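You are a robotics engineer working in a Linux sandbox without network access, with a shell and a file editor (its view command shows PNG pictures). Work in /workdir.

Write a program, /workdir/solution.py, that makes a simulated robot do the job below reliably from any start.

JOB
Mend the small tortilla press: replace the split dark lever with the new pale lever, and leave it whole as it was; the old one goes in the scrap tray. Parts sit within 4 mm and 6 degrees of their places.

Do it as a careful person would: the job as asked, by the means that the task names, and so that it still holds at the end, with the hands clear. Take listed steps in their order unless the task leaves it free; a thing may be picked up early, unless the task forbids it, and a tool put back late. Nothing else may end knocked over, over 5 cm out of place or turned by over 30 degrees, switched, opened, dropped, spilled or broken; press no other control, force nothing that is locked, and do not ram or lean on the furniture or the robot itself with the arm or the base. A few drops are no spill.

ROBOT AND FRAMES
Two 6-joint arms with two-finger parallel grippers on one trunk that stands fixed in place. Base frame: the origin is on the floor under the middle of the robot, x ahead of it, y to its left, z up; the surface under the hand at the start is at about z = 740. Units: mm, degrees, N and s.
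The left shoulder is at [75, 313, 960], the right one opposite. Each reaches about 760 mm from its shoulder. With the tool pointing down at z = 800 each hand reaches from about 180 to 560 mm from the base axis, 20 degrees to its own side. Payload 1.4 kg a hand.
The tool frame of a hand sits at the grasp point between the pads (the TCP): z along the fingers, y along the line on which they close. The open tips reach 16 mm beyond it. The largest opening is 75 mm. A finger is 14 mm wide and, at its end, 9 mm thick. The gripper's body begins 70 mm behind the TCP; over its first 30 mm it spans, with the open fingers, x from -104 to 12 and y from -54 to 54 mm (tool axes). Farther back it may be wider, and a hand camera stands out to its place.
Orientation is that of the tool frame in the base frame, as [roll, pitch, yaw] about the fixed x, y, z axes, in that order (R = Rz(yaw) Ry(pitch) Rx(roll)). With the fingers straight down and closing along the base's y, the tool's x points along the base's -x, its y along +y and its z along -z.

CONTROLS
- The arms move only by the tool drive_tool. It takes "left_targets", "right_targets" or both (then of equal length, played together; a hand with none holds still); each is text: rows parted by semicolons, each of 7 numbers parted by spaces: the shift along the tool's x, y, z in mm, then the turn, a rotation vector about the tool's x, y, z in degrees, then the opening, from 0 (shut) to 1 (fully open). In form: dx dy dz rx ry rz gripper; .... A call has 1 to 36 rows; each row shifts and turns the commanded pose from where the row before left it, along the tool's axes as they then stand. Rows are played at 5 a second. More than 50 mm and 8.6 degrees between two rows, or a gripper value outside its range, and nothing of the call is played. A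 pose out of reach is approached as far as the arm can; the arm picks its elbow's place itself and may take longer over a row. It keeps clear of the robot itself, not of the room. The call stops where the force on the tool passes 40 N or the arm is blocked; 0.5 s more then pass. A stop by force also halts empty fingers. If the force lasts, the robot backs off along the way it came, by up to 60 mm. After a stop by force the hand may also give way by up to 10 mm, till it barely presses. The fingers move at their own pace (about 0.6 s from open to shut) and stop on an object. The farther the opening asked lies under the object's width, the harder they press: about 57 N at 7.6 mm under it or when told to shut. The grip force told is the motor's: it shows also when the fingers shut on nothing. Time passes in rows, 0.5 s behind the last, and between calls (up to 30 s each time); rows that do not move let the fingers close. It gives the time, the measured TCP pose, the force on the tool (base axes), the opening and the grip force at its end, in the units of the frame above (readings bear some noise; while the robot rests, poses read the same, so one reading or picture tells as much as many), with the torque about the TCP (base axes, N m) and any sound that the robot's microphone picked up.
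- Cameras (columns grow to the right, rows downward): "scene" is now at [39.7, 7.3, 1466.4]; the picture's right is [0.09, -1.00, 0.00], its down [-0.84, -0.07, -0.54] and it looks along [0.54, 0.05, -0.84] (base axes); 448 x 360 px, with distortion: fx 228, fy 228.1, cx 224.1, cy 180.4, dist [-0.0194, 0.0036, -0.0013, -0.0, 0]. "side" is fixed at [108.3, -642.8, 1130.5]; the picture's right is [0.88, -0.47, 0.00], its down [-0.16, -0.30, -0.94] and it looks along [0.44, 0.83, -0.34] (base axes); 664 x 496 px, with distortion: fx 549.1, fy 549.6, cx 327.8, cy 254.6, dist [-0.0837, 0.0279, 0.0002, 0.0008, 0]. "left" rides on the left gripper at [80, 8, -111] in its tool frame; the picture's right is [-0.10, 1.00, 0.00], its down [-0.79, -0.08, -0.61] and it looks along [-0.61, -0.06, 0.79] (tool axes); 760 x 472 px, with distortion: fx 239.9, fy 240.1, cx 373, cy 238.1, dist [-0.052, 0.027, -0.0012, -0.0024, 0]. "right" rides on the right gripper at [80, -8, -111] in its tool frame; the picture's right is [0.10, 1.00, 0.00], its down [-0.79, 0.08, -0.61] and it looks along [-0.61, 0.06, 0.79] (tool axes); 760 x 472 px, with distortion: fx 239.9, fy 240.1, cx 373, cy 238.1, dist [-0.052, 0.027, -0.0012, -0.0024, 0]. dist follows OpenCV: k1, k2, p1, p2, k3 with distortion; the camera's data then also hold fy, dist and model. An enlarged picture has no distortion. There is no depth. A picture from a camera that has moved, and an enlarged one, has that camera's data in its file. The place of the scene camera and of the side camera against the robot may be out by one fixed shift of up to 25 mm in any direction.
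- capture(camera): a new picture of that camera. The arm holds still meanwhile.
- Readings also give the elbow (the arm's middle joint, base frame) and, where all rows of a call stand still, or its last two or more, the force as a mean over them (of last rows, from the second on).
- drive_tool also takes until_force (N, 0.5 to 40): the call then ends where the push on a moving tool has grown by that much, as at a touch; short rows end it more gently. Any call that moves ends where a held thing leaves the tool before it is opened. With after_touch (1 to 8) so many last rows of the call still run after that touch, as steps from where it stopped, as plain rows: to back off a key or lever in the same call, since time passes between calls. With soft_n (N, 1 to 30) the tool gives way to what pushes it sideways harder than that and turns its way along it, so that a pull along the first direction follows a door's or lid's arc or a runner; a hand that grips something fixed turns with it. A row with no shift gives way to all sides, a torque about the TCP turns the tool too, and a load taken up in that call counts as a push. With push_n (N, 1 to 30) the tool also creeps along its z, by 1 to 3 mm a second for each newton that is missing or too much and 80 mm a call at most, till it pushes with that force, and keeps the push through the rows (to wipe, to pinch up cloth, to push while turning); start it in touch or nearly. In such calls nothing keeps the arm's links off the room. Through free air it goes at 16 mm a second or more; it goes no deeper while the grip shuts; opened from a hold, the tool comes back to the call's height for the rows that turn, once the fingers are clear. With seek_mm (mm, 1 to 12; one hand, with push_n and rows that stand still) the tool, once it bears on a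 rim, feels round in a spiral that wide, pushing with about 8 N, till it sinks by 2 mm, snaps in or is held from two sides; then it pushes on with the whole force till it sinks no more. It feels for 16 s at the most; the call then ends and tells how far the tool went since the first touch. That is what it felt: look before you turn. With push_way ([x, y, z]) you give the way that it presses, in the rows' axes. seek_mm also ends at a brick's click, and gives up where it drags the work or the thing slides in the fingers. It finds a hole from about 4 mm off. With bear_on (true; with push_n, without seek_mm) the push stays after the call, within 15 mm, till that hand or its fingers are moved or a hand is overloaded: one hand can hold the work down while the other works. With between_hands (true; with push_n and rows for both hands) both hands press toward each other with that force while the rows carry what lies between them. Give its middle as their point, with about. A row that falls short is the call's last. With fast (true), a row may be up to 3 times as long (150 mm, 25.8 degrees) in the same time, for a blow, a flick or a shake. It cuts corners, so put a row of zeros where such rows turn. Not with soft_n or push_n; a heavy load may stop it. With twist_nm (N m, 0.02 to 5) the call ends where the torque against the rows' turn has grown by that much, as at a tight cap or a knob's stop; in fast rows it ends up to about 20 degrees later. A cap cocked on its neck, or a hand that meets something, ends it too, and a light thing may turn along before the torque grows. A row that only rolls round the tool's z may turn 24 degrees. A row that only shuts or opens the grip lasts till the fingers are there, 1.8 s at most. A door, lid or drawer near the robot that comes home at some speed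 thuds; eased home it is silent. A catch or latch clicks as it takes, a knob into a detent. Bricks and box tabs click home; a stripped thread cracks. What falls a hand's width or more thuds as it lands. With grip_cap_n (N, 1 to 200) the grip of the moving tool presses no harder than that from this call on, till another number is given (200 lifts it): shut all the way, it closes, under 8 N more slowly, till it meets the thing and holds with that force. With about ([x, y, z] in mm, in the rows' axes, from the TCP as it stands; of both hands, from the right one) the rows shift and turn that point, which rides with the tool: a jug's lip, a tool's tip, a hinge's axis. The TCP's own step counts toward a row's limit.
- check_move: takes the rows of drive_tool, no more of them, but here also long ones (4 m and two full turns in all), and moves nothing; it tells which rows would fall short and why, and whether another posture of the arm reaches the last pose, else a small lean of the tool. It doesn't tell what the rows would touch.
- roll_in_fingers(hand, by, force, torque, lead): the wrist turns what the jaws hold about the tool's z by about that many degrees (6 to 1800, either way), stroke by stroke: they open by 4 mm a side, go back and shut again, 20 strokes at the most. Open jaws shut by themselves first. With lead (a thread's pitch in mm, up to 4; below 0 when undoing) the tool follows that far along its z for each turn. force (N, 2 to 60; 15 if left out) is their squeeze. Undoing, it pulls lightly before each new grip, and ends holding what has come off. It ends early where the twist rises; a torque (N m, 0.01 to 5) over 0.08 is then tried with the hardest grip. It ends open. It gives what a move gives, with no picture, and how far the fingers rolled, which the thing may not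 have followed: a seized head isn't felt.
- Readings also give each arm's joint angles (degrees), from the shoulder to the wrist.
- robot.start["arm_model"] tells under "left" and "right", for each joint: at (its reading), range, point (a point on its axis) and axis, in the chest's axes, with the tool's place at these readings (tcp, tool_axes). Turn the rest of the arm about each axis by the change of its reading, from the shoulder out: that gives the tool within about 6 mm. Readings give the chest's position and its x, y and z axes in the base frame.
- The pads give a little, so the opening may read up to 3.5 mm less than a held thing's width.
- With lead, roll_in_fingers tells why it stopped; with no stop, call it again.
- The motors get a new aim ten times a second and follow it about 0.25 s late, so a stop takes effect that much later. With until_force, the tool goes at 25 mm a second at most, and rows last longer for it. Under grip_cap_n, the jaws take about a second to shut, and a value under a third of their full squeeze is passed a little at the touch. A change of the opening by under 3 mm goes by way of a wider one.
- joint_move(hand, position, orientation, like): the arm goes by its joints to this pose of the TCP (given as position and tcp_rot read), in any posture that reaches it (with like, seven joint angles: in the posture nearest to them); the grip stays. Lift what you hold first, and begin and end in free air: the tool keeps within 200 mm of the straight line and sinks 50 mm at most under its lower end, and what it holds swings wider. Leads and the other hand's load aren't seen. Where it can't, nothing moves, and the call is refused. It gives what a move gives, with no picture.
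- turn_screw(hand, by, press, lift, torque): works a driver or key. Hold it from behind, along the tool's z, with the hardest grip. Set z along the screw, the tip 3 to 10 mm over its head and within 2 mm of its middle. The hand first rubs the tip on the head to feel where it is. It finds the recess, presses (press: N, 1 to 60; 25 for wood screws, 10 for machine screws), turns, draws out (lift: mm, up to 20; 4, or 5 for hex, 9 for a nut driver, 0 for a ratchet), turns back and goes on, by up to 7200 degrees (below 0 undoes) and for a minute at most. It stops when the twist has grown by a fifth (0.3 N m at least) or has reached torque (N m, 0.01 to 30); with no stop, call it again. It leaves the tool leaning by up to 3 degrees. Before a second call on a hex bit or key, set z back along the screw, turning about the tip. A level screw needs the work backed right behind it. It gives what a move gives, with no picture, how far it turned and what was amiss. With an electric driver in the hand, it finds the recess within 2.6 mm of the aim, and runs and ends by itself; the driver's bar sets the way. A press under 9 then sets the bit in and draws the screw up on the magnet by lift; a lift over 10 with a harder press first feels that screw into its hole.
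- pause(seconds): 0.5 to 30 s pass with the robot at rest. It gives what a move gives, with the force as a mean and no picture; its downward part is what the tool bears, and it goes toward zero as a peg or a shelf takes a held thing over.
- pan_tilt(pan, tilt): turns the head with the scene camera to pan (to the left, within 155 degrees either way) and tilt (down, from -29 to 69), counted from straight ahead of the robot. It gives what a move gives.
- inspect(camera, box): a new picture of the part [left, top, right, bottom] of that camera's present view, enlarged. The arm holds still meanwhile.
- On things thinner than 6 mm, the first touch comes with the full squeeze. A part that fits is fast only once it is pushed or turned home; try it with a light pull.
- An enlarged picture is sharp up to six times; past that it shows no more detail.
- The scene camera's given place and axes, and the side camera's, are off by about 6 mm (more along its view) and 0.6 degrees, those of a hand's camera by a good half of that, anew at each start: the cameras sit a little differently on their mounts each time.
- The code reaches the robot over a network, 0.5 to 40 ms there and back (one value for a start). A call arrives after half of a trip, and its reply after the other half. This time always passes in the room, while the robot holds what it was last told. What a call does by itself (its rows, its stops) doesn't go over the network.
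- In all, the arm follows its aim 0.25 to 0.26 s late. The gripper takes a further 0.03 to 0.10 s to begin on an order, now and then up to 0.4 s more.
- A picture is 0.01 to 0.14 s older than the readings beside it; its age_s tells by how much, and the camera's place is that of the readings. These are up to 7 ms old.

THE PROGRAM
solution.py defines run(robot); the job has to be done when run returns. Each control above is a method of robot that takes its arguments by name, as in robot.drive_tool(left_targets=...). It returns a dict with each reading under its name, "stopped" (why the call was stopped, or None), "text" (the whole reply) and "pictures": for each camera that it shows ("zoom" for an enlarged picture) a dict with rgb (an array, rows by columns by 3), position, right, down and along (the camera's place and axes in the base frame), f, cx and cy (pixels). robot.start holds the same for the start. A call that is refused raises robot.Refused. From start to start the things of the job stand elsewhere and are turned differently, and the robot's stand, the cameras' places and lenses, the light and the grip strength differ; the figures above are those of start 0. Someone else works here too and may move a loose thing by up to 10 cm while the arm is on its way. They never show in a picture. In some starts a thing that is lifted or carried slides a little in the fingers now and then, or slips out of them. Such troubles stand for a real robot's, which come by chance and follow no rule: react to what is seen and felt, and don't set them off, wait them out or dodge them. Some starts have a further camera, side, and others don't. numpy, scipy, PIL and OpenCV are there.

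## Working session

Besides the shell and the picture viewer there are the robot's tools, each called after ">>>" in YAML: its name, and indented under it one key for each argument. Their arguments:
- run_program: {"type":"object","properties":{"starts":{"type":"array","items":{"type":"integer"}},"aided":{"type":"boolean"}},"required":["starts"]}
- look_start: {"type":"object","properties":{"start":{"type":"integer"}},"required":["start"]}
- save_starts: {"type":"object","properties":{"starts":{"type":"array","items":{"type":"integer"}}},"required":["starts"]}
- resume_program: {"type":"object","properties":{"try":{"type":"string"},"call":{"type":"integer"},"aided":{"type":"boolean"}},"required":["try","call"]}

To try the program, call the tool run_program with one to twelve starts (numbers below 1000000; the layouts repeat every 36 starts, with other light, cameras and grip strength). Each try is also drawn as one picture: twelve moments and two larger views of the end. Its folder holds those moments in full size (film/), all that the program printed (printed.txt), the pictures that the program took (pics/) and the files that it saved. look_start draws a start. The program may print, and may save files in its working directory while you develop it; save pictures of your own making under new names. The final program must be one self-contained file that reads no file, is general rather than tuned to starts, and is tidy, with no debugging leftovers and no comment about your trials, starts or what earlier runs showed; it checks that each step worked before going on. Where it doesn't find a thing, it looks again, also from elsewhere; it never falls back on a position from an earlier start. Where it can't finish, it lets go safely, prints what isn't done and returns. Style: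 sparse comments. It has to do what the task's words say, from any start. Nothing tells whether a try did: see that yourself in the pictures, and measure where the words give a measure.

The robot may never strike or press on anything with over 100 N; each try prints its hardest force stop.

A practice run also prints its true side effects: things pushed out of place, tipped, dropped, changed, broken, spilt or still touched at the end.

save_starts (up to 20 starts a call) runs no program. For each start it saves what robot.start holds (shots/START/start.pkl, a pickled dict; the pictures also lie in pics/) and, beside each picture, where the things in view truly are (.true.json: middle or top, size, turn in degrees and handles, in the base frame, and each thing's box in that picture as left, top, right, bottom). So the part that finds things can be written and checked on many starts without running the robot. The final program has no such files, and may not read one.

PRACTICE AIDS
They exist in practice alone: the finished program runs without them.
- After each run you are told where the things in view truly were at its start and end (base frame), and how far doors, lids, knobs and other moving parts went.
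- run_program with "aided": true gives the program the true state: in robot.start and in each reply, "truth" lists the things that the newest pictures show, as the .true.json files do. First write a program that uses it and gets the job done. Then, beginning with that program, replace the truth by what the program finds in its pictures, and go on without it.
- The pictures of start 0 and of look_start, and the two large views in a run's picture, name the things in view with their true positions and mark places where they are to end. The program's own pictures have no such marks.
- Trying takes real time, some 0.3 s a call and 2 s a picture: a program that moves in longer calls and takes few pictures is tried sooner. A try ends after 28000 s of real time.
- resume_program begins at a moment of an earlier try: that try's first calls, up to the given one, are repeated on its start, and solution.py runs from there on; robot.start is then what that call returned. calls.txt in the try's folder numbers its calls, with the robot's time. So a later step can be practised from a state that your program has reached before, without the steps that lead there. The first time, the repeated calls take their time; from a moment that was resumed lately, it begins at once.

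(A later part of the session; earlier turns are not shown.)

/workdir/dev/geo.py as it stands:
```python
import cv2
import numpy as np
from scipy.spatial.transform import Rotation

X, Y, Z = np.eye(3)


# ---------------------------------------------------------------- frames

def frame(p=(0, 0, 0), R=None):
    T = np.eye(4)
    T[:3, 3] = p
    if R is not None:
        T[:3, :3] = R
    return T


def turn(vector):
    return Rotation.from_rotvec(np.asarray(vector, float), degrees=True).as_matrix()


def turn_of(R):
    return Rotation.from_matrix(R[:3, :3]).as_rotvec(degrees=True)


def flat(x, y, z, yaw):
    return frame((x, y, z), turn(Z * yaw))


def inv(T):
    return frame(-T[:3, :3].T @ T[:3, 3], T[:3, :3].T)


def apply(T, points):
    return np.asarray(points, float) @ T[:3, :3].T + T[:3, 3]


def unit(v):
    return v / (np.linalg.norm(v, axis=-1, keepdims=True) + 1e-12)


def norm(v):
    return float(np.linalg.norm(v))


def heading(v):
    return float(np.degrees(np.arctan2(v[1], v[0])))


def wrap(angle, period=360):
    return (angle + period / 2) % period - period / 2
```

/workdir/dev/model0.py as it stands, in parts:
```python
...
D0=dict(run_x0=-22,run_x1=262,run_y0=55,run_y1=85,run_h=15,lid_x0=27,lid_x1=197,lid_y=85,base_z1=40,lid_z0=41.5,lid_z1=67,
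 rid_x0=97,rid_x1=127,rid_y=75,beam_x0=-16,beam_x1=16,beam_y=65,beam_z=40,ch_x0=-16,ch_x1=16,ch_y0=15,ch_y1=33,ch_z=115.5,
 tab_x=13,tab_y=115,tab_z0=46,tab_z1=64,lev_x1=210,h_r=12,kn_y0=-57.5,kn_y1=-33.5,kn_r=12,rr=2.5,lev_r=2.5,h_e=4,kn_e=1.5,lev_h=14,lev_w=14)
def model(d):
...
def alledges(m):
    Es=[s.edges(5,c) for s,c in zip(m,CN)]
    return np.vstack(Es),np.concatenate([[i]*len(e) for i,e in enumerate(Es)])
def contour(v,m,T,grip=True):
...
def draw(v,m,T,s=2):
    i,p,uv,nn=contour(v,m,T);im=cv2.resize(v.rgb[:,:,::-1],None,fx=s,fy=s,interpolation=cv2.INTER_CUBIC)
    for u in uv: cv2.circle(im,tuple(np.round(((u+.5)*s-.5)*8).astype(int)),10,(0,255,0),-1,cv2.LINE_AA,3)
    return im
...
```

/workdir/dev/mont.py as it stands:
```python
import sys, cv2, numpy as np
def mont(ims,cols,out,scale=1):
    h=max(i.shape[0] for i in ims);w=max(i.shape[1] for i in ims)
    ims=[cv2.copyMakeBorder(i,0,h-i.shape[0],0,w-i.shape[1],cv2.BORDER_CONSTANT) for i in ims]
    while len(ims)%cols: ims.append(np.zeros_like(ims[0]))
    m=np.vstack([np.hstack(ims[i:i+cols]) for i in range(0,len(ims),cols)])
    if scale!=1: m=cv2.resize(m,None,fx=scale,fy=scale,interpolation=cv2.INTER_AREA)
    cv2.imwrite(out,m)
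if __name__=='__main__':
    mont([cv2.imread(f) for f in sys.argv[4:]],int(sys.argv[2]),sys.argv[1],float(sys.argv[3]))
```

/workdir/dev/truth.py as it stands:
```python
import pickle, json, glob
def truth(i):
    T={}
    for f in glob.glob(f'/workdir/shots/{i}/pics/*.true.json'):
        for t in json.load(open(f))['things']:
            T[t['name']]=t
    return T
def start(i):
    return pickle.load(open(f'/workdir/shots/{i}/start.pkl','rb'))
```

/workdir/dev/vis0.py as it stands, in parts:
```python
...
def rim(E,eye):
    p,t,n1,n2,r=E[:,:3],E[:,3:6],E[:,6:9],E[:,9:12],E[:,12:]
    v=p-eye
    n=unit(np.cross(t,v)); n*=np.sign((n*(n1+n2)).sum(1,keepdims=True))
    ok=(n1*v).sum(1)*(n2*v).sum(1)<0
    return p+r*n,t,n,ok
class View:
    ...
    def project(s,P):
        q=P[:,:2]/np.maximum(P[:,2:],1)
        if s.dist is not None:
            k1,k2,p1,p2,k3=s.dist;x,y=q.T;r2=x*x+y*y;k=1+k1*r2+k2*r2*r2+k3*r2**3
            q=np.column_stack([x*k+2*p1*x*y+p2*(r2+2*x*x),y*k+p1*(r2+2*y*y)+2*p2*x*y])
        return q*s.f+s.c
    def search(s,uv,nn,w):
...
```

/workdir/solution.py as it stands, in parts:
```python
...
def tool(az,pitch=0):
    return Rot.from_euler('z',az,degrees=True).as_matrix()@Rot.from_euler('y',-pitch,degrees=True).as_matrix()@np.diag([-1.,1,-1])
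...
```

View /tmp/a.png

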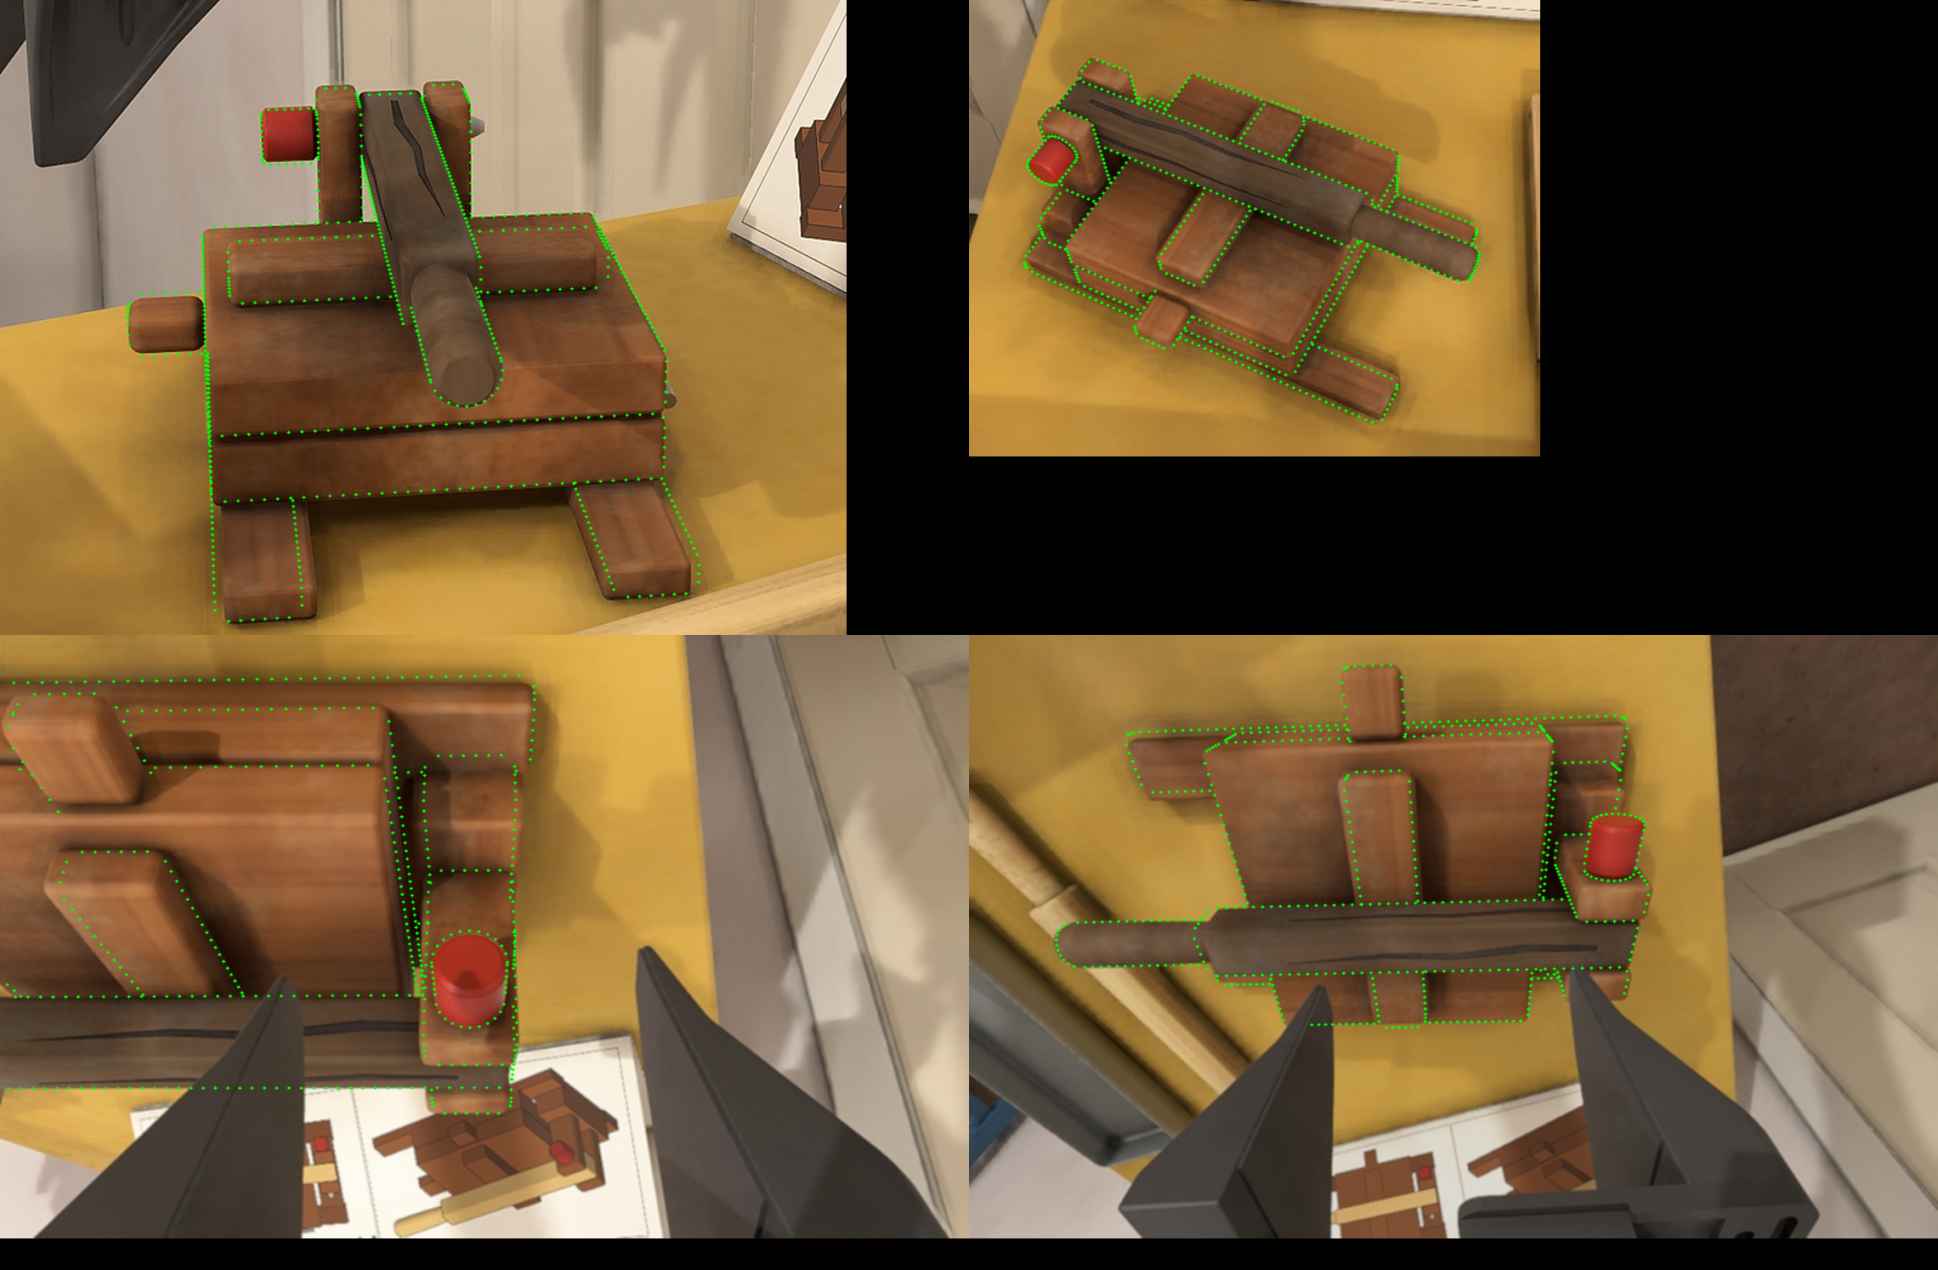

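```bash
cd /workdir/dev; cat > ba.py <<'E'
from model0 import *
import pickle,sys
from mont import mont
np.set_printoptions(precision=2,suppress=True)
V=[[View(p),T] for f in sys.argv[1:] for p,T in pickle.load(open(f,'rb'))]
d=dict(D0); d.update(run_y0=50,run_y1=82,rid_x0=96,rid_x1=128,ch_x0=-17,ch_x1=17,beam_x0=-17,beam_x1=17)
keys=list(d);nk=len(keys);sig={k:3 for k in keys}
for k in ('run_x0','run_x1','lid_y','lev_h','lev_w','kn_r'):sig[k]=.05
for w in (10,8,6,6,4,4,4,3,3,3):
    m=model(d);ms=[alledges(model({**d,k:d[k]+.01}))[0] for k in keys]
    H=np.zeros((nk+6*len(V),)*2);g=np.zeros(len(H));mvs=[];qs=[]
    for j,(v,T) in enumerate(V):
        i,p,uv,nn=contour(v,m,T);dd,st=v.search(uv,nn,w);c=p.mean(0)
        J=np.zeros((len(p),len(H)))
        mv=lambda x,T=T,c=c:T@frame(c+x[:3],turn(x[3:]))@frame(-c);mvs.append(mv)
        for k in range(6):J[:,nk+6*j+k]=((v.project(apply(mv(np.eye(6)[k]*.01),p))-uv)*nn).sum(1)/.01
        for k in range(nk):J[:,k]=((v.project(apply(T,rim(ms[k][i],inv(T)[:3,3])[0]))-uv)*nn).sum(1)/.01
        W=np.clip(st/.1,0,1)**2/(1+(dd/(w*.35))**2)**2
        H+=J.T@(J*W[:,None]);g+=J.T@(W*dd);qs.append(np.mean((abs(dd)<1)&(st>.03)))
    for k,key in enumerate(keys):
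        H[k,k]+=10/sig[key]**2; g[k]+=10/sig[key]**2*(D0[key]-d[key])*(sig[key]<1)
    x=np.linalg.solve(H+np.eye(len(H))*1e-3,g)
    for k,key in enumerate(keys):d[key]+=x[k]
    for j in range(len(V)):V[j][1]=mvs[j](x[nk+6*j:nk+6*j+6])
print(np.array(qs));print({k:round(float(v),1) for k,v in d.items()})
P=flat(477,134,740,-110.5)@frame((-135.5,0,0))
for v,T in V:
    E=P@inv(T);print('cam err',E[:3,3]-v.T[:3,3],turn_of(E@inv(v.T)))
mont([draw(V[i][0],model(d),V[i][1],1.5) for i in (1,5,7,13)],2,'/tmp/a.png',0.85)
E
python3 ba.py /tmp/views.pkl
```

```text
[0.88 0.74 0.85 0.71 0.78 0.84 0.76 0.76 0.74 0.74 0.81 0.77 0.64 0.63]
{'run_x0': -22.0, 'run_x1': 262.0, 'run_y0': 49.9, 'run_y1': 82.0, 'run_h': 13.6, 'lid_x0': 26.9, 'lid_x1': 196.7, 'lid_y': 85.0, 'base_z1': 39.3, 'lid_z0': 41.8, 'lid_z1': 65.8, 'rid_x0': 94.0, 'rid_x1': 129.8, 'rid_y': 73.7, 'beam_x0': -20.1, 'beam_x1': 19.2, 'beam_y': 64.8, 'beam_z': 39.7, 'ch_x0': -16.8, 'ch_x1': 17.3, 'ch_y0': 15.0, 'ch_y1': 32.9, 'ch_z': 115.7, 'tab_x': 13.5, 'tab_y': 114.5, 'tab_z0': 47.4, 'tab_z1': 62.2, 'lev_x1': 204.9, 'h_r': 11.8, 'kn_y0': -57.6, 'kn_y1': -33.6, 'kn_r': 12.0, 'rr': 3.5, 'lev_r': 3.1, 'h_e': 5.9, 'kn_e': 3.6, 'lev_h': 14.0, 'lev_w': 14.0}
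cam err [ 1.28 16.73 -1.35] [ 0.38 -0.05  0.07]
cam err [  3.06   8.94 -15.32] [ 1.24 -0.24  0.31]
cam err [ 4.64 16.87 -4.76] [-0.29 -0.37  0.06]
cam err [-8.09 -2.33  8.82] [ 0.05 -0.29  4.52]
cam err [-6.9  -2.42  7.7 ] [-0.07 -0.46  4.51]
cam err [-6.81 -3.52  5.62] [-0.08 -0.53  4.57]
cam err [-10.66  -3.     5.49] [-1.91  0.89  3.85]
cam err [-11.18  -4.28   5.19] [-1.79  1.06  4.07]
cam err [-11.98  -2.99   4.72] [-1.98  0.93  3.9 ]
cam err [-10.52  -5.32   5.9 ] [-1.68  1.06  4.06]
cam err [-7.38 -2.2   7.28] [-0.26 -0.45  4.42]
cam err [-6.64 -3.46  7.19] [-0.06 -0.18  4.47]
cam err [-9.21 10.41  8.19] [0.03 0.31 4.94]
cam err [-8.05  8.61  7.91] [0.33 0.38 4.73]
```

```bash
cd /workdir/dev; cat > kin0.py <<'E'
from geo import *
from truth import *
J6=[0,1,3,4,5,6]
class Kin:
    def __init__(s,st,h):
        m=st['arm_model'][h]
        C=frame(st['chest position'],np.array(st['chest axes']).T)
        s.at=np.array(m['at'])[J6];s.rng=np.array(m['range'])[J6]
        s.pt=apply(C,np.array(m['point'])[J6]);s.ax=unit(np.array(m['axis'])[J6]@C[:3,:3].T)
        U,_,V=np.linalg.svd(np.array(m['tool_axes']).T)
        s.T0=C@frame(m['tcp'],U@V)
        s.K=[np.cross(np.eye(3),a) for a in s.ax]
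    def fk(s,q):
        R=np.eye(3);p=np.zeros(3);ax=[];pt=[]
        for a,c,K,d in zip(s.ax,s.pt,s.K,np.radians(q-s.at)):
            ax.append(R@a);pt.append(R@c+p)
            Q=np.eye(3)+np.sin(d)*K+(1-np.cos(d))*K@K
            p=p+R@(c-Q@c);R=R@Q
        T=frame(p,R)@s.T0;ax=np.array(ax);pt=np.array(pt)
        return T,np.vstack([np.radians(np.cross(ax,T[:3,3]-pt)).T,ax.T]),pt
if __name__=='__main__':
    np.set_printoptions(precision=2,suppress=True)
    for i in (0,3,7):
      for h in ('left','right'):
        k=Kin(start(i),h);T,J,pt=k.fk(np.array([0,0,90,0,90,0.]));print(h,T[:3].tolist() if 0 else T[:3,3],turn_of(T),pt.tolist() if 0 else pt.ravel(),'\n   ',J[3:].T.ravel())
E
python3 kin0.py
```

```text
left [ 565.25  300.32 1240.02] [-0.01 90.01  0.02] [  59.98  300.12  919.2    80.03  300.11  960.1    80.03  300.09 1224.06
  325.01  300.21 1284.04  398.95  300.21 1323.52  434.32  300.24 1283.98] 
    [ 0.  0. -1. -0.  1.  0. -0.  1.  0. -0.  1.  0.  0.  0.  1. -1. -0.  0.]
right [ 565.42 -299.69 1240.11] [-0.02 90.    0.02] [  60.22 -299.88  919.2    80.23 -299.88  960.1    80.25 -299.84 1224.06
  325.17 -299.73 1284.05  399.11 -299.71 1323.55  434.48 -299.72 1284.13] 
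    [ 0.  0.  1. -0.  1.  0. -0.  1. -0. -0.  1.  0. -0. -0. -1.  1.  0. -0.]
left [ 565.22  300.03 1240.17] [ 0.   90.   -0.01] [  59.9   300.    919.2    79.89  299.96  960.1    79.85  300.02 1224.14
  324.91  299.97 1284.13  398.91  300.   1323.59  434.22  299.99 1284.14] 
    [ 0.  0. -1. -0.  1.  0. -0.  1. -0. -0.  1. -0. -0. -0.  1. -1.  0. -0.]
right [ 565.27 -299.97 1239.96] [ 0. 90.  0.] [  59.9  -300.    919.2    79.84 -299.97  960.1    79.88 -299.96 1224.11
  324.97 -299.94 1284.05  398.92 -299.99 1323.53  434.2  -299.98 1283.94] 
    [ 0.  0.  1. -0.  1.  0. -0.  1. -0. -0.  1.  0. -0.  0. -1.  1.  0. -0.]
left [ 565.14  300.35 1240.08] [-0.02 89.99  0.02] [  59.88  300.12  919.2    79.89  300.15  960.1    79.86  300.13 1224.06
  324.91  300.2  1284.1   398.86  300.25 1323.6   434.18  300.25 1284.09] 
    [ 0.  0. -1. -0.  1.  0. -0.  1.  0. -0.  1. -0. -0. -0.  1. -1. -0. -0.]
right [ 565.51 -299.65 1240.03] [-0.02 90.    0.03] [  60.12 -299.88  919.2    80.18 -299.83  960.1    80.09 -299.87 1224.06
  325.15 -299.79 1284.1   399.14 -299.79 1323.52  434.46 -299.73 1284.03] 
    [ 0.  0.  1. -0.  1.  0. -0.  1. -0. -0.  1.  0. -0.  0. -1.  1.  0. -0.]
```

```bash
cd /workdir/dev; cat > kin.py <<'E'
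from geo import *


# ---------------------------------------------------------------- arm geometry

BASE = {"left": np.array([60.0, 300.0, 960.0]), "right": np.array([60.0, -300.0, 960.0])}
WRIST = np.array([-44.0, 0.0, -166.3])
UPPER, FORE, FORE_BEND, LINK5, SHOULDER_OUT = 264.0, 252.24, 13.76, 74.0, 20.0
LOW = np.array([-145.0, -88.0, 24.0, -88.0, -88.0, -118.0])
HIGH = np.array([145.0, 118.0, 175.0, 88.0, 88.0, 118.0])


def joints(hand, T):
    """Swing, shoulder, elbow, wrist pitch, wrist yaw and roll for a tool pose; None out of reach."""
    w = apply(T, WRIST) - BASE[hand]
    swing = heading(w)
    R = turn(-Z * swing) @ T[:3, :3]
    yaw = np.degrees(np.arcsin(np.clip(R[1, 2], -1, 1)))
    dip = np.arctan2(-R[2, 2], R[0, 2])
    out, up = np.hypot(w[0], w[1]) - SHOULDER_OUT - LINK5 * np.cos(dip), w[2] + LINK5 * np.sin(dip)
    cos_bend = (out * out + up * up - UPPER ** 2 - FORE ** 2) / (2 * UPPER * FORE)
    if abs(cos_bend) > 1:
        return None
    bend = np.arccos(cos_bend)
    shoulder = np.degrees(np.arctan2(out, up) - np.arctan2(FORE * np.sin(bend), UPPER + FORE * cos_bend))
    elbow, dip = np.degrees(bend) + FORE_BEND, np.degrees(dip)
    rest = (turn(Y * dip) @ turn(Z * yaw) @ turn(Y * 90)).T @ R
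    return np.array([swing, shoulder, elbow, wrap(dip + 90 - shoulder - elbow), yaw, heading(rest[:, 0])])


def chain(hand, q):
    """Frames of the elbow, the wrist's pitch joint and the tool."""
    T = frame(BASE[hand], turn(Z * q[0])) @ frame(X * SHOULDER_OUT, turn(Y * q[1]))
    elbow = T @ frame(Z * UPPER, turn(Y * (q[2] - 90 - FORE_BEND)))
    wrist = elbow @ frame(X * FORE, turn(Y * (q[3] + FORE_BEND)))
    return elbow, wrist, wrist @ frame(X * LINK5, turn(Z * q[4]) @ turn(Y * 90) @ turn(Z * q[5])) @ frame(-WRIST)


def leeway(hand, T):
    """Degrees left to the nearest joint limit; negative out of reach."""
    q = joints(hand, T)
    return -99.0 if q is None else float(min((q - LOW).min(), (HIGH - q).min()))


def grip(at, toward, pitch=0.0, roll=0.0):
    """Tool pose with the fingers down and their webs toward a heading, then leaned."""
    return frame(at, turn(Z * toward) @ turn(X * roll) @ turn(-Y * pitch) @ np.diag([-1.0, 1.0, -1.0]))
E
cat > t2.py <<'E'
from kin import *
from truth import *
np.set_printoptions(precision=1,suppress=True)
for h in ('left','right'):
    s=start(3);T=frame(s[h+'_position'],Rotation.from_euler('xyz',s[h+'_tcp_rot'],degrees=True).as_matrix())
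    q=joints(h,T);print(q,s[h+'_joint angles'],np.abs(chain(h,q)[2]-T).max())
def poses(i):
    T=truth(i);L=T['split dark lever'];n=T['new pale lever'];t=T['scrap tray']
    return flat(*L['centre'][:2],740,L['yaw'])@frame((-135.5,0,0)),flat(*n['centre'],n['yaw'])@frame((-135.5,0,0)),flat(*t['centre'][:2],744,t['yaw']+90)
def rng(v):
    return '%d..%d'%(min(v),max(v)) if len(v) else '-'
def ok(h,F,at,tw,pitch,roll=0,lift=(0,50)):
    return min(leeway(h,frame(Z*l)@F@grip(at,tw,pitch,roll)) for l in lift)>4
PS=range(-40,71,10)
if __name__=='__main__':
  for i in range(36):
    P,N,Tr=poses(i)
    pin=[p for p in PS if all(ok('left',P,(0,y,98),90,p,lift=(0,30)) for y in (-48,-105))]
    o=f'{i:2d} yaw{heading(P[:,0]):5.0f} pin {rng(pin):8s}'
    for h in ('right','left'):
        for tw in (180,0):
            o+=f' {h[0]}P{tw} {rng([p for p in PS if ok(h,P,(140,0,102),tw,p)]):8s}'
    o+=f' | N{heading(N[:,0]):5.0f}'
    for h in ('right','left'):
        for tw in (180,0):
            o+=f' {h[0]}N{tw} {rng([p for p in PS if ok(h,N,(140,0,4),tw,p)]):8s}'
    o+=' Hroll '+rng([r for r in range(-90,91,10) if any(ok('right',P,(220,0,98),tw,p,r) for tw in (0,180) for p in (-20,0,20,40))])
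    print(o)
E
python3 t2.py
```

```text
[ -9.6   4.6 100.6  73.9   0.5  -9. ] [9.7, 4.6, 0.0, 100.6, 73.9, 90.6, 9.1] 1.7053025658242404e-13
[43.7 15.8 77.9 85.1  1.  42.7] [43.7, 15.7, 0.0, 77.9, 85.2, 89.0, 42.7] 9.947598300641403e-14
 0 yaw -110 pin 0..70    rP180 40..70   rP0 -        lP180 -40..40  lP0 -30..50  | N -178 rN180 0..70    rN0 -        lN180 30..70   lN0 -        Hroll -90..90
 1 yaw  -54 pin -20..70  rP180 -        rP0 -        lP180 -        lP0 20..70   | N   -2 rN180 -        rN0 20..70   lN180 -        lN0 50..70   Hroll -90..90
 2 yaw -125 pin -20..50  rP180 10..70   rP0 -        lP180 -40..40  lP0 -40..50  | N   -4 rN180 -        rN0 -30..60  lN180 -        lN0 20..70   Hroll -80..80
 3 yaw -111 pin -10..70  rP180 40..70   rP0 -        lP180 -40..50  lP0 -40..50  | N    3 rN180 -        rN0 0..70    lN180 -        lN0 20..70   Hroll -90..80
 4 yaw  -93 pin -10..50  rP180 30..70   rP0 -        lP180 -40..10  lP0 -10..70  | N    6 rN180 -        rN0 -20..60  lN180 -40..-10 lN0 0..70    Hroll -90..80
 5 yaw  -64 pin -10..70  rP180 -        rP0 -        lP180 -        lP0 30..70   | N   -4 rN180 -        rN0 10..70   lN180 -        lN0 -        Hroll -90..90
 6 yaw  -93 pin -10..60  rP180 50..70   rP0 -        lP180 -40..20  lP0 -10..70  | N   -2 rN180 -        rN0 20..70   lN180 -        lN0 30..70   Hroll -90..90
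 7 yaw -104 pin -10..60  rP180 0..70    rP0 -        lP180 -40..-10 lP0 0..70    | N    4 rN180 -        rN0 -10..60  lN180 -        lN0 70..70   Hroll -80..50
 8 yaw  -40 pin -30..70  rP180 -        rP0 -        lP180 -        lP0 10..70   | N  174 rN180 10..70   rN0 -        lN180 20..70   lN0 -        Hroll -90..90
 9 yaw  -80 pin -10..70  rP180 40..70   rP0 -40..-20 lP180 -        lP0 20..70   | N    4 rN180 -        rN0 10..70   lN180 -        lN0 60..70   Hroll -90..90
10 yaw  -59 pin -10..70  rP180 -        rP0 -        lP180 -        lP0 30..70   | N   -6 rN180 -        rN0 10..70   lN180 -        lN0 30..70   Hroll -90..90
11 yaw  -56 pin -40..60  rP180 0..30    rP0 -20..10  lP180 -        lP0 20..70   | N    2 rN180 -        rN0 0..70    lN180 -        lN0 -        Hroll -80..80
12 yaw  -89 pin -30..50  rP180 0..70    rP0 -        lP180 -        lP0 -10..70  | N -171 rN180 -20..60  rN0 -        lN180 40..70   lN0 -40..-30 Hroll -80..70
13 yaw  -72 pin -10..70  rP180 -        rP0 -        lP180 -        lP0 30..70   | N  172 rN180 0..70    rN0 -        lN180 60..70   lN0 -        Hroll -90..90
14 yaw  -83 pin -20..70  rP180 10..70   rP0 -40..-10 lP180 -        lP0 10..70   | N   -3 rN180 -        rN0 -20..60  lN180 -        lN0 50..70   Hroll -80..80
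15 yaw -112 pin 0..70    rP180 50..70   rP0 -        lP180 -20..50  lP0 -40..30  | N    5 rN180 -        rN0 10..70   lN180 -        lN0 30..70   Hroll -90..90
16 yaw  -93 pin -20..50  rP180 40..70   rP0 -        lP180 -40..20  lP0 -30..70  | N -179 rN180 20..70   rN0 -        lN180 30..70   lN0 -        Hroll -90..80
17 yaw  -78 pin -20..60  rP180 50..70   rP0 -        lP180 -40..-30 lP0 0..70    | N   -8 rN180 -        rN0 0..70    lN180 -        lN0 30..70   Hroll -90..90
18 yaw  -50 pin -20..70  rP180 -        rP0 -        lP180 -        lP0 30..70   | N    6 rN180 -        rN0 10..70   lN180 -        lN0 70..70   Hroll -90..90
19 yaw  -84 pin -20..60  rP180 20..70   rP0 -        lP180 -        lP0 0..70    | N  -75 rN180 -40..70  rN0 -40..-20 lN180 -        lN0 -10..60  Hroll -90..80
20 yaw -147 pin -20..70  rP180 30..70   rP0 -        lP180 -30..70  lP0 -40..-20 | N   -9 rN180 -        rN0 -20..70  lN180 -        lN0 10..70   Hroll -80..90
21 yaw  -42 pin -40..50  rP180 -        rP0 -        lP180 -        lP0 20..70   | N    0 rN180 -        rN0 10..70   lN180 -        lN0 40..70   Hroll -90..90
22 yaw -124 pin 10..70   rP180 30..70   rP0 -        lP180 -        lP0 -        | N    2 rN180 -        rN0 10..70   lN180 -        lN0 70..70   Hroll -90..80
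23 yaw  -84 pin -10..70  rP180 -        rP0 -        lP180 -40..10  lP0 0..70    | N    0 rN180 -        rN0 0..70    lN180 -        lN0 10..70   Hroll -90..90
24 yaw -101 pin 10..70   rP180 70..70   rP0 -        lP180 -        lP0 -        | N  170 rN180 10..70   rN0 -        lN180 30..70   lN0 -        Hroll -90..90
25 yaw  -60 pin -20..70  rP180 -        rP0 -        lP180 -        lP0 10..70   | N   -7 rN180 -        rN0 0..70    lN180 -        lN0 20..70   Hroll -90..90
26 yaw -138 pin -10..70  rP180 20..70   rP0 -        lP180 -30..70  lP0 -40..20  | N   -1 rN180 -        rN0 -20..70  lN180 -        lN0 20..70   Hroll -80..90
27 yaw  -83 pin -10..70  rP180 70..70   rP0 -        lP180 -40..10  lP0 10..70   | N   -1 rN180 -        rN0 -10..70  lN180 -        lN0 20..70   Hroll -90..90
28 yaw  -73 pin -20..70  rP180 50..70   rP0 -40..-30 lP180 -        lP0 10..70   | N   -2 rN180 -        rN0 10..70   lN180 -        lN0 70..70   Hroll -90..80
29 yaw  -57 pin -20..70  rP180 -        rP0 -        lP180 -        lP0 0..70    | N    9 rN180 -        rN0 0..70    lN180 -        lN0 0..70    Hroll -90..90
30 yaw  -58 pin -20..70  rP180 -        rP0 -        lP180 -        lP0 10..70   | N   -8 rN180 -        rN0 -10..70  lN180 -        lN0 10..70   Hroll -90..90
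31 yaw  -74 pin -10..70  rP180 70..70   rP0 -        lP180 -        lP0 10..70   | N    5 rN180 -        rN0 -10..70  lN180 -        lN0 20..70   Hroll -90..90
32 yaw  -97 pin 0..70    rP180 40..70   rP0 -        lP180 -40..0   lP0 10..70   | N    6 rN180 -        rN0 -10..70  lN180 -        lN0 30..70   Hroll -90..90
33 yaw  -62 pin -40..60  rP180 30..70   rP0 -40..-10 lP180 -        lP0 0..70    | N   -2 rN180 -        rN0 0..70    lN180 -        lN0 40..70   Hroll -80..80
34 yaw  -87 pin -20..70  rP180 10..70   rP0 -        lP180 -        lP0 10..70   | N    0 rN180 -        rN0 -20..60  lN180 -        lN0 50..70   Hroll -80..80
35 yaw  -83 pin -30..60  rP180 0..70    rP0 -        lP180 -        lP0 -10..70  | N   -5 rN180 -        rN0 -30..70  lN180 -        lN0 20..70   Hroll -80..70
```

```bash
cd /workdir/dev; cat > arm0.py <<'E'
from kin import *
import pickle
np.set_printoptions(precision=2, suppress=True, linewidth=200)
def pose(r,h):
    return frame(r[h+'_position'], Rotation.from_euler('xyz',r[h+'_tcp_rot'],degrees=True).as_matrix())
class Arm:
    def __init__(s,robot,h):
        s.r=robot;s.h=h;s.cmd=pose(robot.start,h);s.T=s.cmd.copy();s.g=1
    def send(s,path,hold=0,**kw):
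        rows=[]
        for T in path:
            D=inv(s.cmd)@T;w=np.round([*D[:3,3],*turn_of(D),s.g],3);rows.append(w);s.cmd=s.cmd@frame(w[:3],turn(w[3:6]))
        rows+=[[0]*6+[s.g]]*hold
        r=s.r.drive_tool(**{s.h+'_targets':';'.join(' '.join('%.3f'%v for v in w) for w in rows)},**kw)
        s.T=pose(r,s.h);s.last=r
        if r['stopped'] or any('reach' in k for k in r):print(r['text'])
        return r
    def goq(s,q,hold=0,step=5):
        q0=joints(s.h,s.cmd);n=int(max(1,np.ceil(np.abs(q-q0).max()/step)))
        while True:
            path=[chain(s.h,q0+(q-q0)*(i+1)/n)[2] for i in range(n)]
            if all(norm((inv(a)@b)[:3,3])<40 and norm(turn_of(inv(a)@b))<8 for a,b in zip([s.cmd]+path,path)):break
            n+=1
        for i in range(0,n,30): r=s.send(path[i:i+30],hold if i+30>=n else 0)
        return r
    def go(s,T,g=None,step=25,hold=0,**kw):
        if g is not None:s.g=g
        rv=turn_of(inv(s.cmd)@T);d=T[:3,3]-s.cmd[:3,3]
        n=int(max(1,np.ceil(norm(d)/step),np.ceil(norm(rv)/min(6,step/3))))
        return s.send([frame(s.cmd[:3,3]+d*(i+1)/n,s.cmd[:3,:3]@turn(rv*(i+1)/n)) for i in range(n)],hold,**kw)
E
cat > build.py <<'E'
import sys,re
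out=[]
mods=[m[:-3] for m in sys.argv[1:]]
for f in sys.argv[1:]:
    s=open('/workdir/dev/'+f).read()
    s=''.join(l for l in s.splitlines(True) if not re.match(r'from (%s) import \*'%'|'.join(mods),l))
    out.append(s.strip('\n'))
open('/workdir/solution.py','w').write('\n\n\n'.join(out)+'\n')
E
cat > e1.py <<'E'
def run(robot):
    A={h:Arm(robot,h) for h in ('left','right')}
    log={'pics':[],'q':[]}
    for h,s in (('left',1),('right',-1)):
        A[h].goq(joints(h,grip((250,s*480,980),s*43,20)))
    r=robot.pan_tilt(pan=0,tilt=60)
    p=robot.capture(camera='scene')['pictures']['scene'];log['pics'].append(p)
    R=np.column_stack([p['right'],p['down'],p['along']])
    c=(np.array([[x,y,740] for x in (170,740) for y in (-420,380)])-p['position'])@R
    uv=c[:,:2]/c[:,2:]*p['f']+[p['cx'],p['cy']]
    box=[int(v) for v in [*np.maximum(uv.min(0),0),*np.minimum(uv.max(0),[448,360])]]
    log['pics'].append(robot.inspect(camera='scene',box=box)['pictures']['zoom'])
    for h,s in (('left',1),('right',-1)):
        log['pics'].append(robot.inspect(camera=h,box=[280,160,470,278])['pictures']['zoom'])
    rng=np.random.default_rng(0)
    for h,s in (('left',1),('right',-1)):
        a=A[h]
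        for base in (grip((300,s*330,960),0,25),grip((480,s*300,950),0,25)):
            q0=joints(h,base)
            for k in range(7):
                q=q0+np.array([2,2,2,3,3,3])*(rng.choice([-1,1],6)*.3+(-1)**k*np.array([1,-1,1,1,-1,1]))
                a.goq(q,hold=2,step=5 if k==0 else 1.5)
                log['q'].append((h,k,q,joints(h,a.T),a.last[h+'_ft_force']))
        a.goq(joints(h,grip((250,s*480,980),s*43,20)))
    pickle.dump(log,open('log.pkl','wb'))
E
python3 build.py geo.py kin.py arm0.py e1.py
```

```text
(no output)
```

>>> run_program:
  starts: [0,1,2,3,4,5]

```text
start 0: the program ran to its end; ended at 71 s after 37 calls; force stops 0; side effects: none; picture: runs/005_start0/film.png
truly, at the start (base frame, mm): small tortilla press middle [483.0, 148.0, 798.0], turned -110.0 degrees; new pale lever middle [479.0, -69.0, 754.0], turned -178.0 degrees; red-knobbed pivot pin middle [517.0, 264.0, 838.0], turned -111.0 degrees; split dark lever middle [477.0, 134.0, 838.0], turned -110.0 degrees; mend tray top [462.0, -200.0, 744.0], turned -90.0 degrees; scrap tray middle [462.0, -200.0, 757.0], turned -90.0 degrees; small tortilla press lid middle [484.0, 157.0, 797.0], turned to -0.0 degrees (shut 0.0, open 105.0)
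truly, at the end (base frame, mm): small tortilla press middle [483.0, 148.0, 798.0], turned -110.0 degrees; new pale lever middle [479.0, -69.0, 754.0], turned -178.0 degrees; red-knobbed pivot pin middle [517.0, 264.0, 838.0], turned -111.0 degrees; split dark lever middle [477.0, 134.0, 838.0], turned -110.0 degrees; mend tray top [462.0, -200.0, 744.0], turned -90.0 degrees; scrap tray middle [462.0, -200.0, 757.0], turned -90.0 degrees; small tortilla press lid middle [484.0, 157.0, 797.0], turned to -0.0 degrees (shut 0.0, open 105.0)
truly, parts that move: small tortilla press lid turns from 0 (shut) to 105 (open) degrees: -0 at the start, -0 to -0 on the way, -0 at the end

start 1: the program ran to its end; ended at 72 s after 37 calls; force stops 0; side effects: none; picture: runs/005_start1/film.png
truly, at the start (base frame, mm): small tortilla press middle [545.0, 127.0, 798.0], turned -54.0 degrees; new pale lever middle [547.0, -87.0, 754.0], turned -2.0 degrees; red-knobbed pivot pin middle [467.0, 218.0, 838.0], turned -54.0 degrees; split dark lever middle [554.0, 114.0, 838.0], turned -54.0 degrees; mend tray top [512.0, -200.0, 744.0], turned -90.0 degrees; scrap tray middle [512.0, -200.0, 757.0], turned -90.0 degrees; small tortilla press lid middle [538.0, 132.0, 797.0], turned to -0.0 degrees (shut 0.0, open 105.0)
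truly, at the end (base frame, mm): small tortilla press middle [545.0, 127.0, 798.0], turned -54.0 degrees; new pale lever middle [547.0, -87.0, 754.0], turned -2.0 degrees; red-knobbed pivot pin middle [467.0, 218.0, 838.0], turned -54.0 degrees; split dark lever middle [554.0, 114.0, 838.0], turned -54.0 degrees; mend tray top [512.0, -200.0, 744.0], turned -90.0 degrees; scrap tray middle [512.0, -200.0, 757.0], turned -90.0 degrees
truly, parts that move: small tortilla press lid turns from 0 (shut) to 105 (open) degrees: -0 at the start, -0 to -0 on the way, -0 at the end

start 2: the program ran to its end; ended at 73 s after 37 calls; force stops 0; side effects: none; picture: runs/005_start2/film.png
truly, at the start (base frame, mm): small tortilla press middle [336.0, 95.0, 798.0], turned -125.0 degrees; new pale lever middle [329.0, -152.0, 754.0], turned -4.0 degrees; red-knobbed pivot pin middle [398.0, 198.0, 838.0], turned -125.0 degrees; split dark lever middle [327.0, 83.0, 838.0], turned -125.0 degrees; mend tray top [362.0, -250.0, 744.0], turned -90.0 degrees; small tortilla press lid middle [339.0, 103.0, 797.0], turned to -0.0 degrees (shut 0.0, open 105.0); scrap tray middle [362.0, -250.0, 757.0], turned -90.0 degrees; leaflet middle [655.0, 66.0, 873.0], turned -88.0 degrees
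truly, at the end (base frame, mm): small tortilla press middle [336.0, 95.0, 798.0], turned -125.0 degrees; new pale lever middle [329.0, -152.0, 754.0], turned -4.0 degrees; red-knobbed pivot pin middle [398.0, 198.0, 838.0], turned -125.0 degrees; split dark lever middle [327.0, 83.0, 838.0], turned -125.0 degrees; mend tray top [362.0, -250.0, 744.0], turned -90.0 degrees; scrap tray middle [362.0, -250.0, 757.0], turned -90.0 degrees; small tortilla press lid middle [339.0, 103.0, 797.0], turned to -0.0 degrees (shut 0.0, open 105.0)
truly, parts that move: small tortilla press lid turns from 0 (shut) to 105 (open) degrees: -0 at the start, -0 to -0 on the way, -0 at the end; light switch rocker turns from -7 (shut) to 7 (open) degrees: 7 at the start, 7 to 7 on the way, 7 at the end

start 3: the program ran to its end; ended at 72 s after 37 calls; force stops 0; side effects: none; picture: runs/005_start3/film.png
truly, at the start (base frame, mm): small tortilla press middle [461.0, 181.0, 798.0], turned -111.0 degrees; new pale lever middle [457.0, -48.0, 754.0], turned 3.0 degrees; red-knobbed pivot pin middle [496.0, 296.0, 838.0], turned -111.0 degrees; split dark lever middle [455.0, 167.0, 838.0], turned -111.0 degrees; mend tray top [462.0, -150.0, 744.0], turned -90.0 degrees; small tortilla press lid middle [462.0, 190.0, 797.0], turned to -0.0 degrees (shut 0.0, open 105.0); scrap tray middle [462.0, -150.0, 757.0], turned -90.0 degrees
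truly, at the end (base frame, mm): small tortilla press middle [461.0, 181.0, 798.0], turned -111.0 degrees; new pale lever middle [457.0, -48.0, 754.0], turned 3.0 degrees; red-knobbed pivot pin middle [496.0, 296.0, 838.0], turned -111.0 degrees; split dark lever middle [455.0, 167.0, 838.0], turned -111.0 degrees; mend tray top [462.0, -150.0, 744.0], turned -90.0 degrees; small tortilla press lid middle [462.0, 190.0, 797.0], turned to -0.0 degrees (shut 0.0, open 105.0)
truly, parts that move: small tortilla press lid turns from 0 (shut) to 105 (open) degrees: -0 at the start, -0 to -0 on the way, -0 at the end

start 4: the program ran to its end; ended at 71 s after 37 calls; force stops 0; side effects: none; picture: runs/005_start4/film.png
truly, at the start (base frame, mm): small tortilla press middle [450.0, 128.0, 798.0], turned -93.0 degrees; new pale lever middle [344.0, -94.0, 754.0], turned 6.0 degrees; red-knobbed pivot pin middle [448.0, 249.0, 838.0], turned -93.0 degrees; split dark lever middle [450.0, 113.0, 838.0], turned -93.0 degrees; mend tray top [362.0, -250.0, 744.0], turned -90.0 degrees; scrap tray middle [362.0, -250.0, 757.0], turned -90.0 degrees; small tortilla press lid middle [449.0, 136.0, 797.0], turned to -0.0 degrees (shut 0.0, open 105.0)
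truly, at the end (base frame, mm): small tortilla press middle [450.0, 128.0, 798.0], turned -93.0 degrees; new pale lever middle [344.0, -94.0, 754.0], turned 6.0 degrees; red-knobbed pivot pin middle [448.0, 249.0, 838.0], turned -93.0 degrees; split dark lever middle [450.0, 113.0, 838.0], turned -93.0 degrees; mend tray top [362.0, -250.0, 744.0], turned -90.0 degrees; scrap tray middle [362.0, -250.0, 757.0], turned -90.0 degrees; small tortilla press lid middle [449.0, 136.0, 797.0], turned to -0.0 degrees (shut 0.0, open 105.0)
truly, parts that move: small tortilla press lid turns from 0 (shut) to 105 (open) degrees: -0 at the start, -0 to -0 on the way, -0 at the end; light switch rocker turns from -7 (shut) to 7 (open) degrees: 7 at the start, 7 to 7 on the way, 7 at the end

start 5: the program ran to its end; ended at 70 s after 37 calls; force stops 0; side effects: none; picture: runs/005_start5/film.png
truly, at the start (base frame, mm): small tortilla press middle [525.0, 35.0, 798.0], turned -64.0 degrees; new pale lever middle [562.0, -180.0, 754.0], turned -4.0 degrees; red-knobbed pivot pin middle [465.0, 140.0, 838.0], turned -64.0 degrees; split dark lever middle [531.0, 21.0, 838.0], turned -64.0 degrees; mend tray top [562.0, -300.0, 744.0], turned -90.0 degrees; small tortilla press lid middle [519.0, 42.0, 797.0], turned to -0.0 degrees (shut 0.0, open 105.0); scrap tray middle [562.0, -300.0, 757.0], turned -90.0 degrees
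truly, at the end (base frame, mm): small tortilla press middle [525.0, 35.0, 798.0], turned -64.0 degrees; new pale lever middle [562.0, -180.0, 754.0], turned -4.0 degrees; red-knobbed pivot pin middle [465.0, 140.0, 838.0], turned -64.0 degrees; split dark lever middle [531.0, 21.0, 838.0], turned -64.0 degrees; mend tray top [562.0, -300.0, 744.0], turned -90.0 degrees; scrap tray middle [562.0, -300.0, 757.0], turned -90.0 degrees
truly, parts that move: small tortilla press lid turns from 0 (shut) to 105 (open) degrees: -0 at the start, -0 to -0 on the way, -0 at the end
```

```bash
cd /workdir/dev; cat > t3.py <<'E'
import pickle,numpy as np,cv2
from mont import mont
np.set_printoptions(precision=2,suppress=True,linewidth=200)
sg=np.array([1,-1,1,1,-1,1]);ims=[];fi=[]
for i in range(6):
    L=pickle.load(open(f'/workdir/runs/005_start{i}/log.pkl','rb'))
    for b in range(4):
        Q=L['q'][b*7+1:b*7+7]
        d=np.array([q[2]-q[3] for q in Q]);s=np.array([(-1)**q[1]*sg for q in Q])
        if i<3:print(i,Q[0][0][0],'half',(d*s).mean(0),'bias',d.mean(0),'sd',(d-d.mean(0)-s*(d*s).mean(0)).std(0))
    ims.append(L['pics'][1]['rgb'][:,:,::-1].copy());fi.append(cv2.resize(L['pics'][2]['rgb'][:,:,::-1],None,fx=.59,fy=.59,interpolation=cv2.INTER_AREA))
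mont(ims[:3]+ims[3:]+fi[:3],3,'/tmp/a.png')
E
python3 t3.py
```

```text
0 l half [0.44 0.8  1.12 1.08 0.87 0.89] bias [ 0.05 -0.17 -0.3   0.2  -0.06  0.04] sd [0.09 0.23 0.28 0.12 0.14 0.08]
0 l half [0.41 1.43 1.05 1.13 0.9  0.8 ] bias [ 0.17 -0.15 -0.23 -0.1  -0.08  0.14] sd [0.05 0.19 0.27 0.19 0.13 0.05]
0 r half [0.43 0.78 1.19 1.   1.2  0.99] bias [ 0.16 -0.09 -0.19 -0.13 -0.08  0.06] sd [0.17 0.24 0.21 0.13 0.13 0.17]
0 r half [0.38 1.34 0.88 1.15 1.16 0.91] bias [ 0.01 -0.29 -0.29  0.21  0.01  0.04] sd [0.13 0.1  0.19 0.19 0.16 0.08]
1 l half [0.46 0.87 1.02 1.43 0.94 0.72] bias [ 0.19 -0.22 -0.07 -0.04 -0.08  0.15] sd [0.1  0.16 0.18 0.13 0.08 0.12]
1 l half [0.46 1.42 0.92 1.45 0.95 0.74] bias [ 0.02 -0.34 -0.07 -0.02 -0.05  0.08] sd [0.08 0.17 0.06 0.09 0.11 0.04]
1 r half [0.31 0.91 1.29 1.24 1.17 0.71] bias [ 0.19 -0.07 -0.34 -0.01 -0.06  0.1 ] sd [0.18 0.12 0.17 0.07 0.2  0.18]
1 r half [0.4  1.5  1.09 1.41 1.2  0.77] bias [ 0.04 -0.25 -0.25 -0.04 -0.    0.02] sd [0.07 0.13 0.19 0.18 0.16 0.12]
2 l half [0.43 0.71 1.12 1.42 1.02 0.74] bias [ 0.02 -0.11 -0.12 -0.09 -0.05  0.  ] sd [0.11 0.1  0.06 0.08 0.12 0.04]
2 l half [0.38 1.43 1.09 1.4  1.03 0.67] bias [ 0.03 -0.23 -0.2   0.01 -0.06  0.05] sd [0.1  0.15 0.18 0.19 0.14 0.15]
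2 r half [0.45 0.71 1.2  1.34 0.87 0.84] bias [ 0.12 -0.04 -0.09 -0.19 -0.07  0.14] sd [0.17 0.08 0.09 0.13 0.19 0.18]
2 r half [0.45 1.37 1.04 1.48 0.9  0.94] bias [ 0.03 -0.3   0.05 -0.15  0.02  0.16] sd [0.08 0.08 0.09 0.06 0.16 0.1 ]
```

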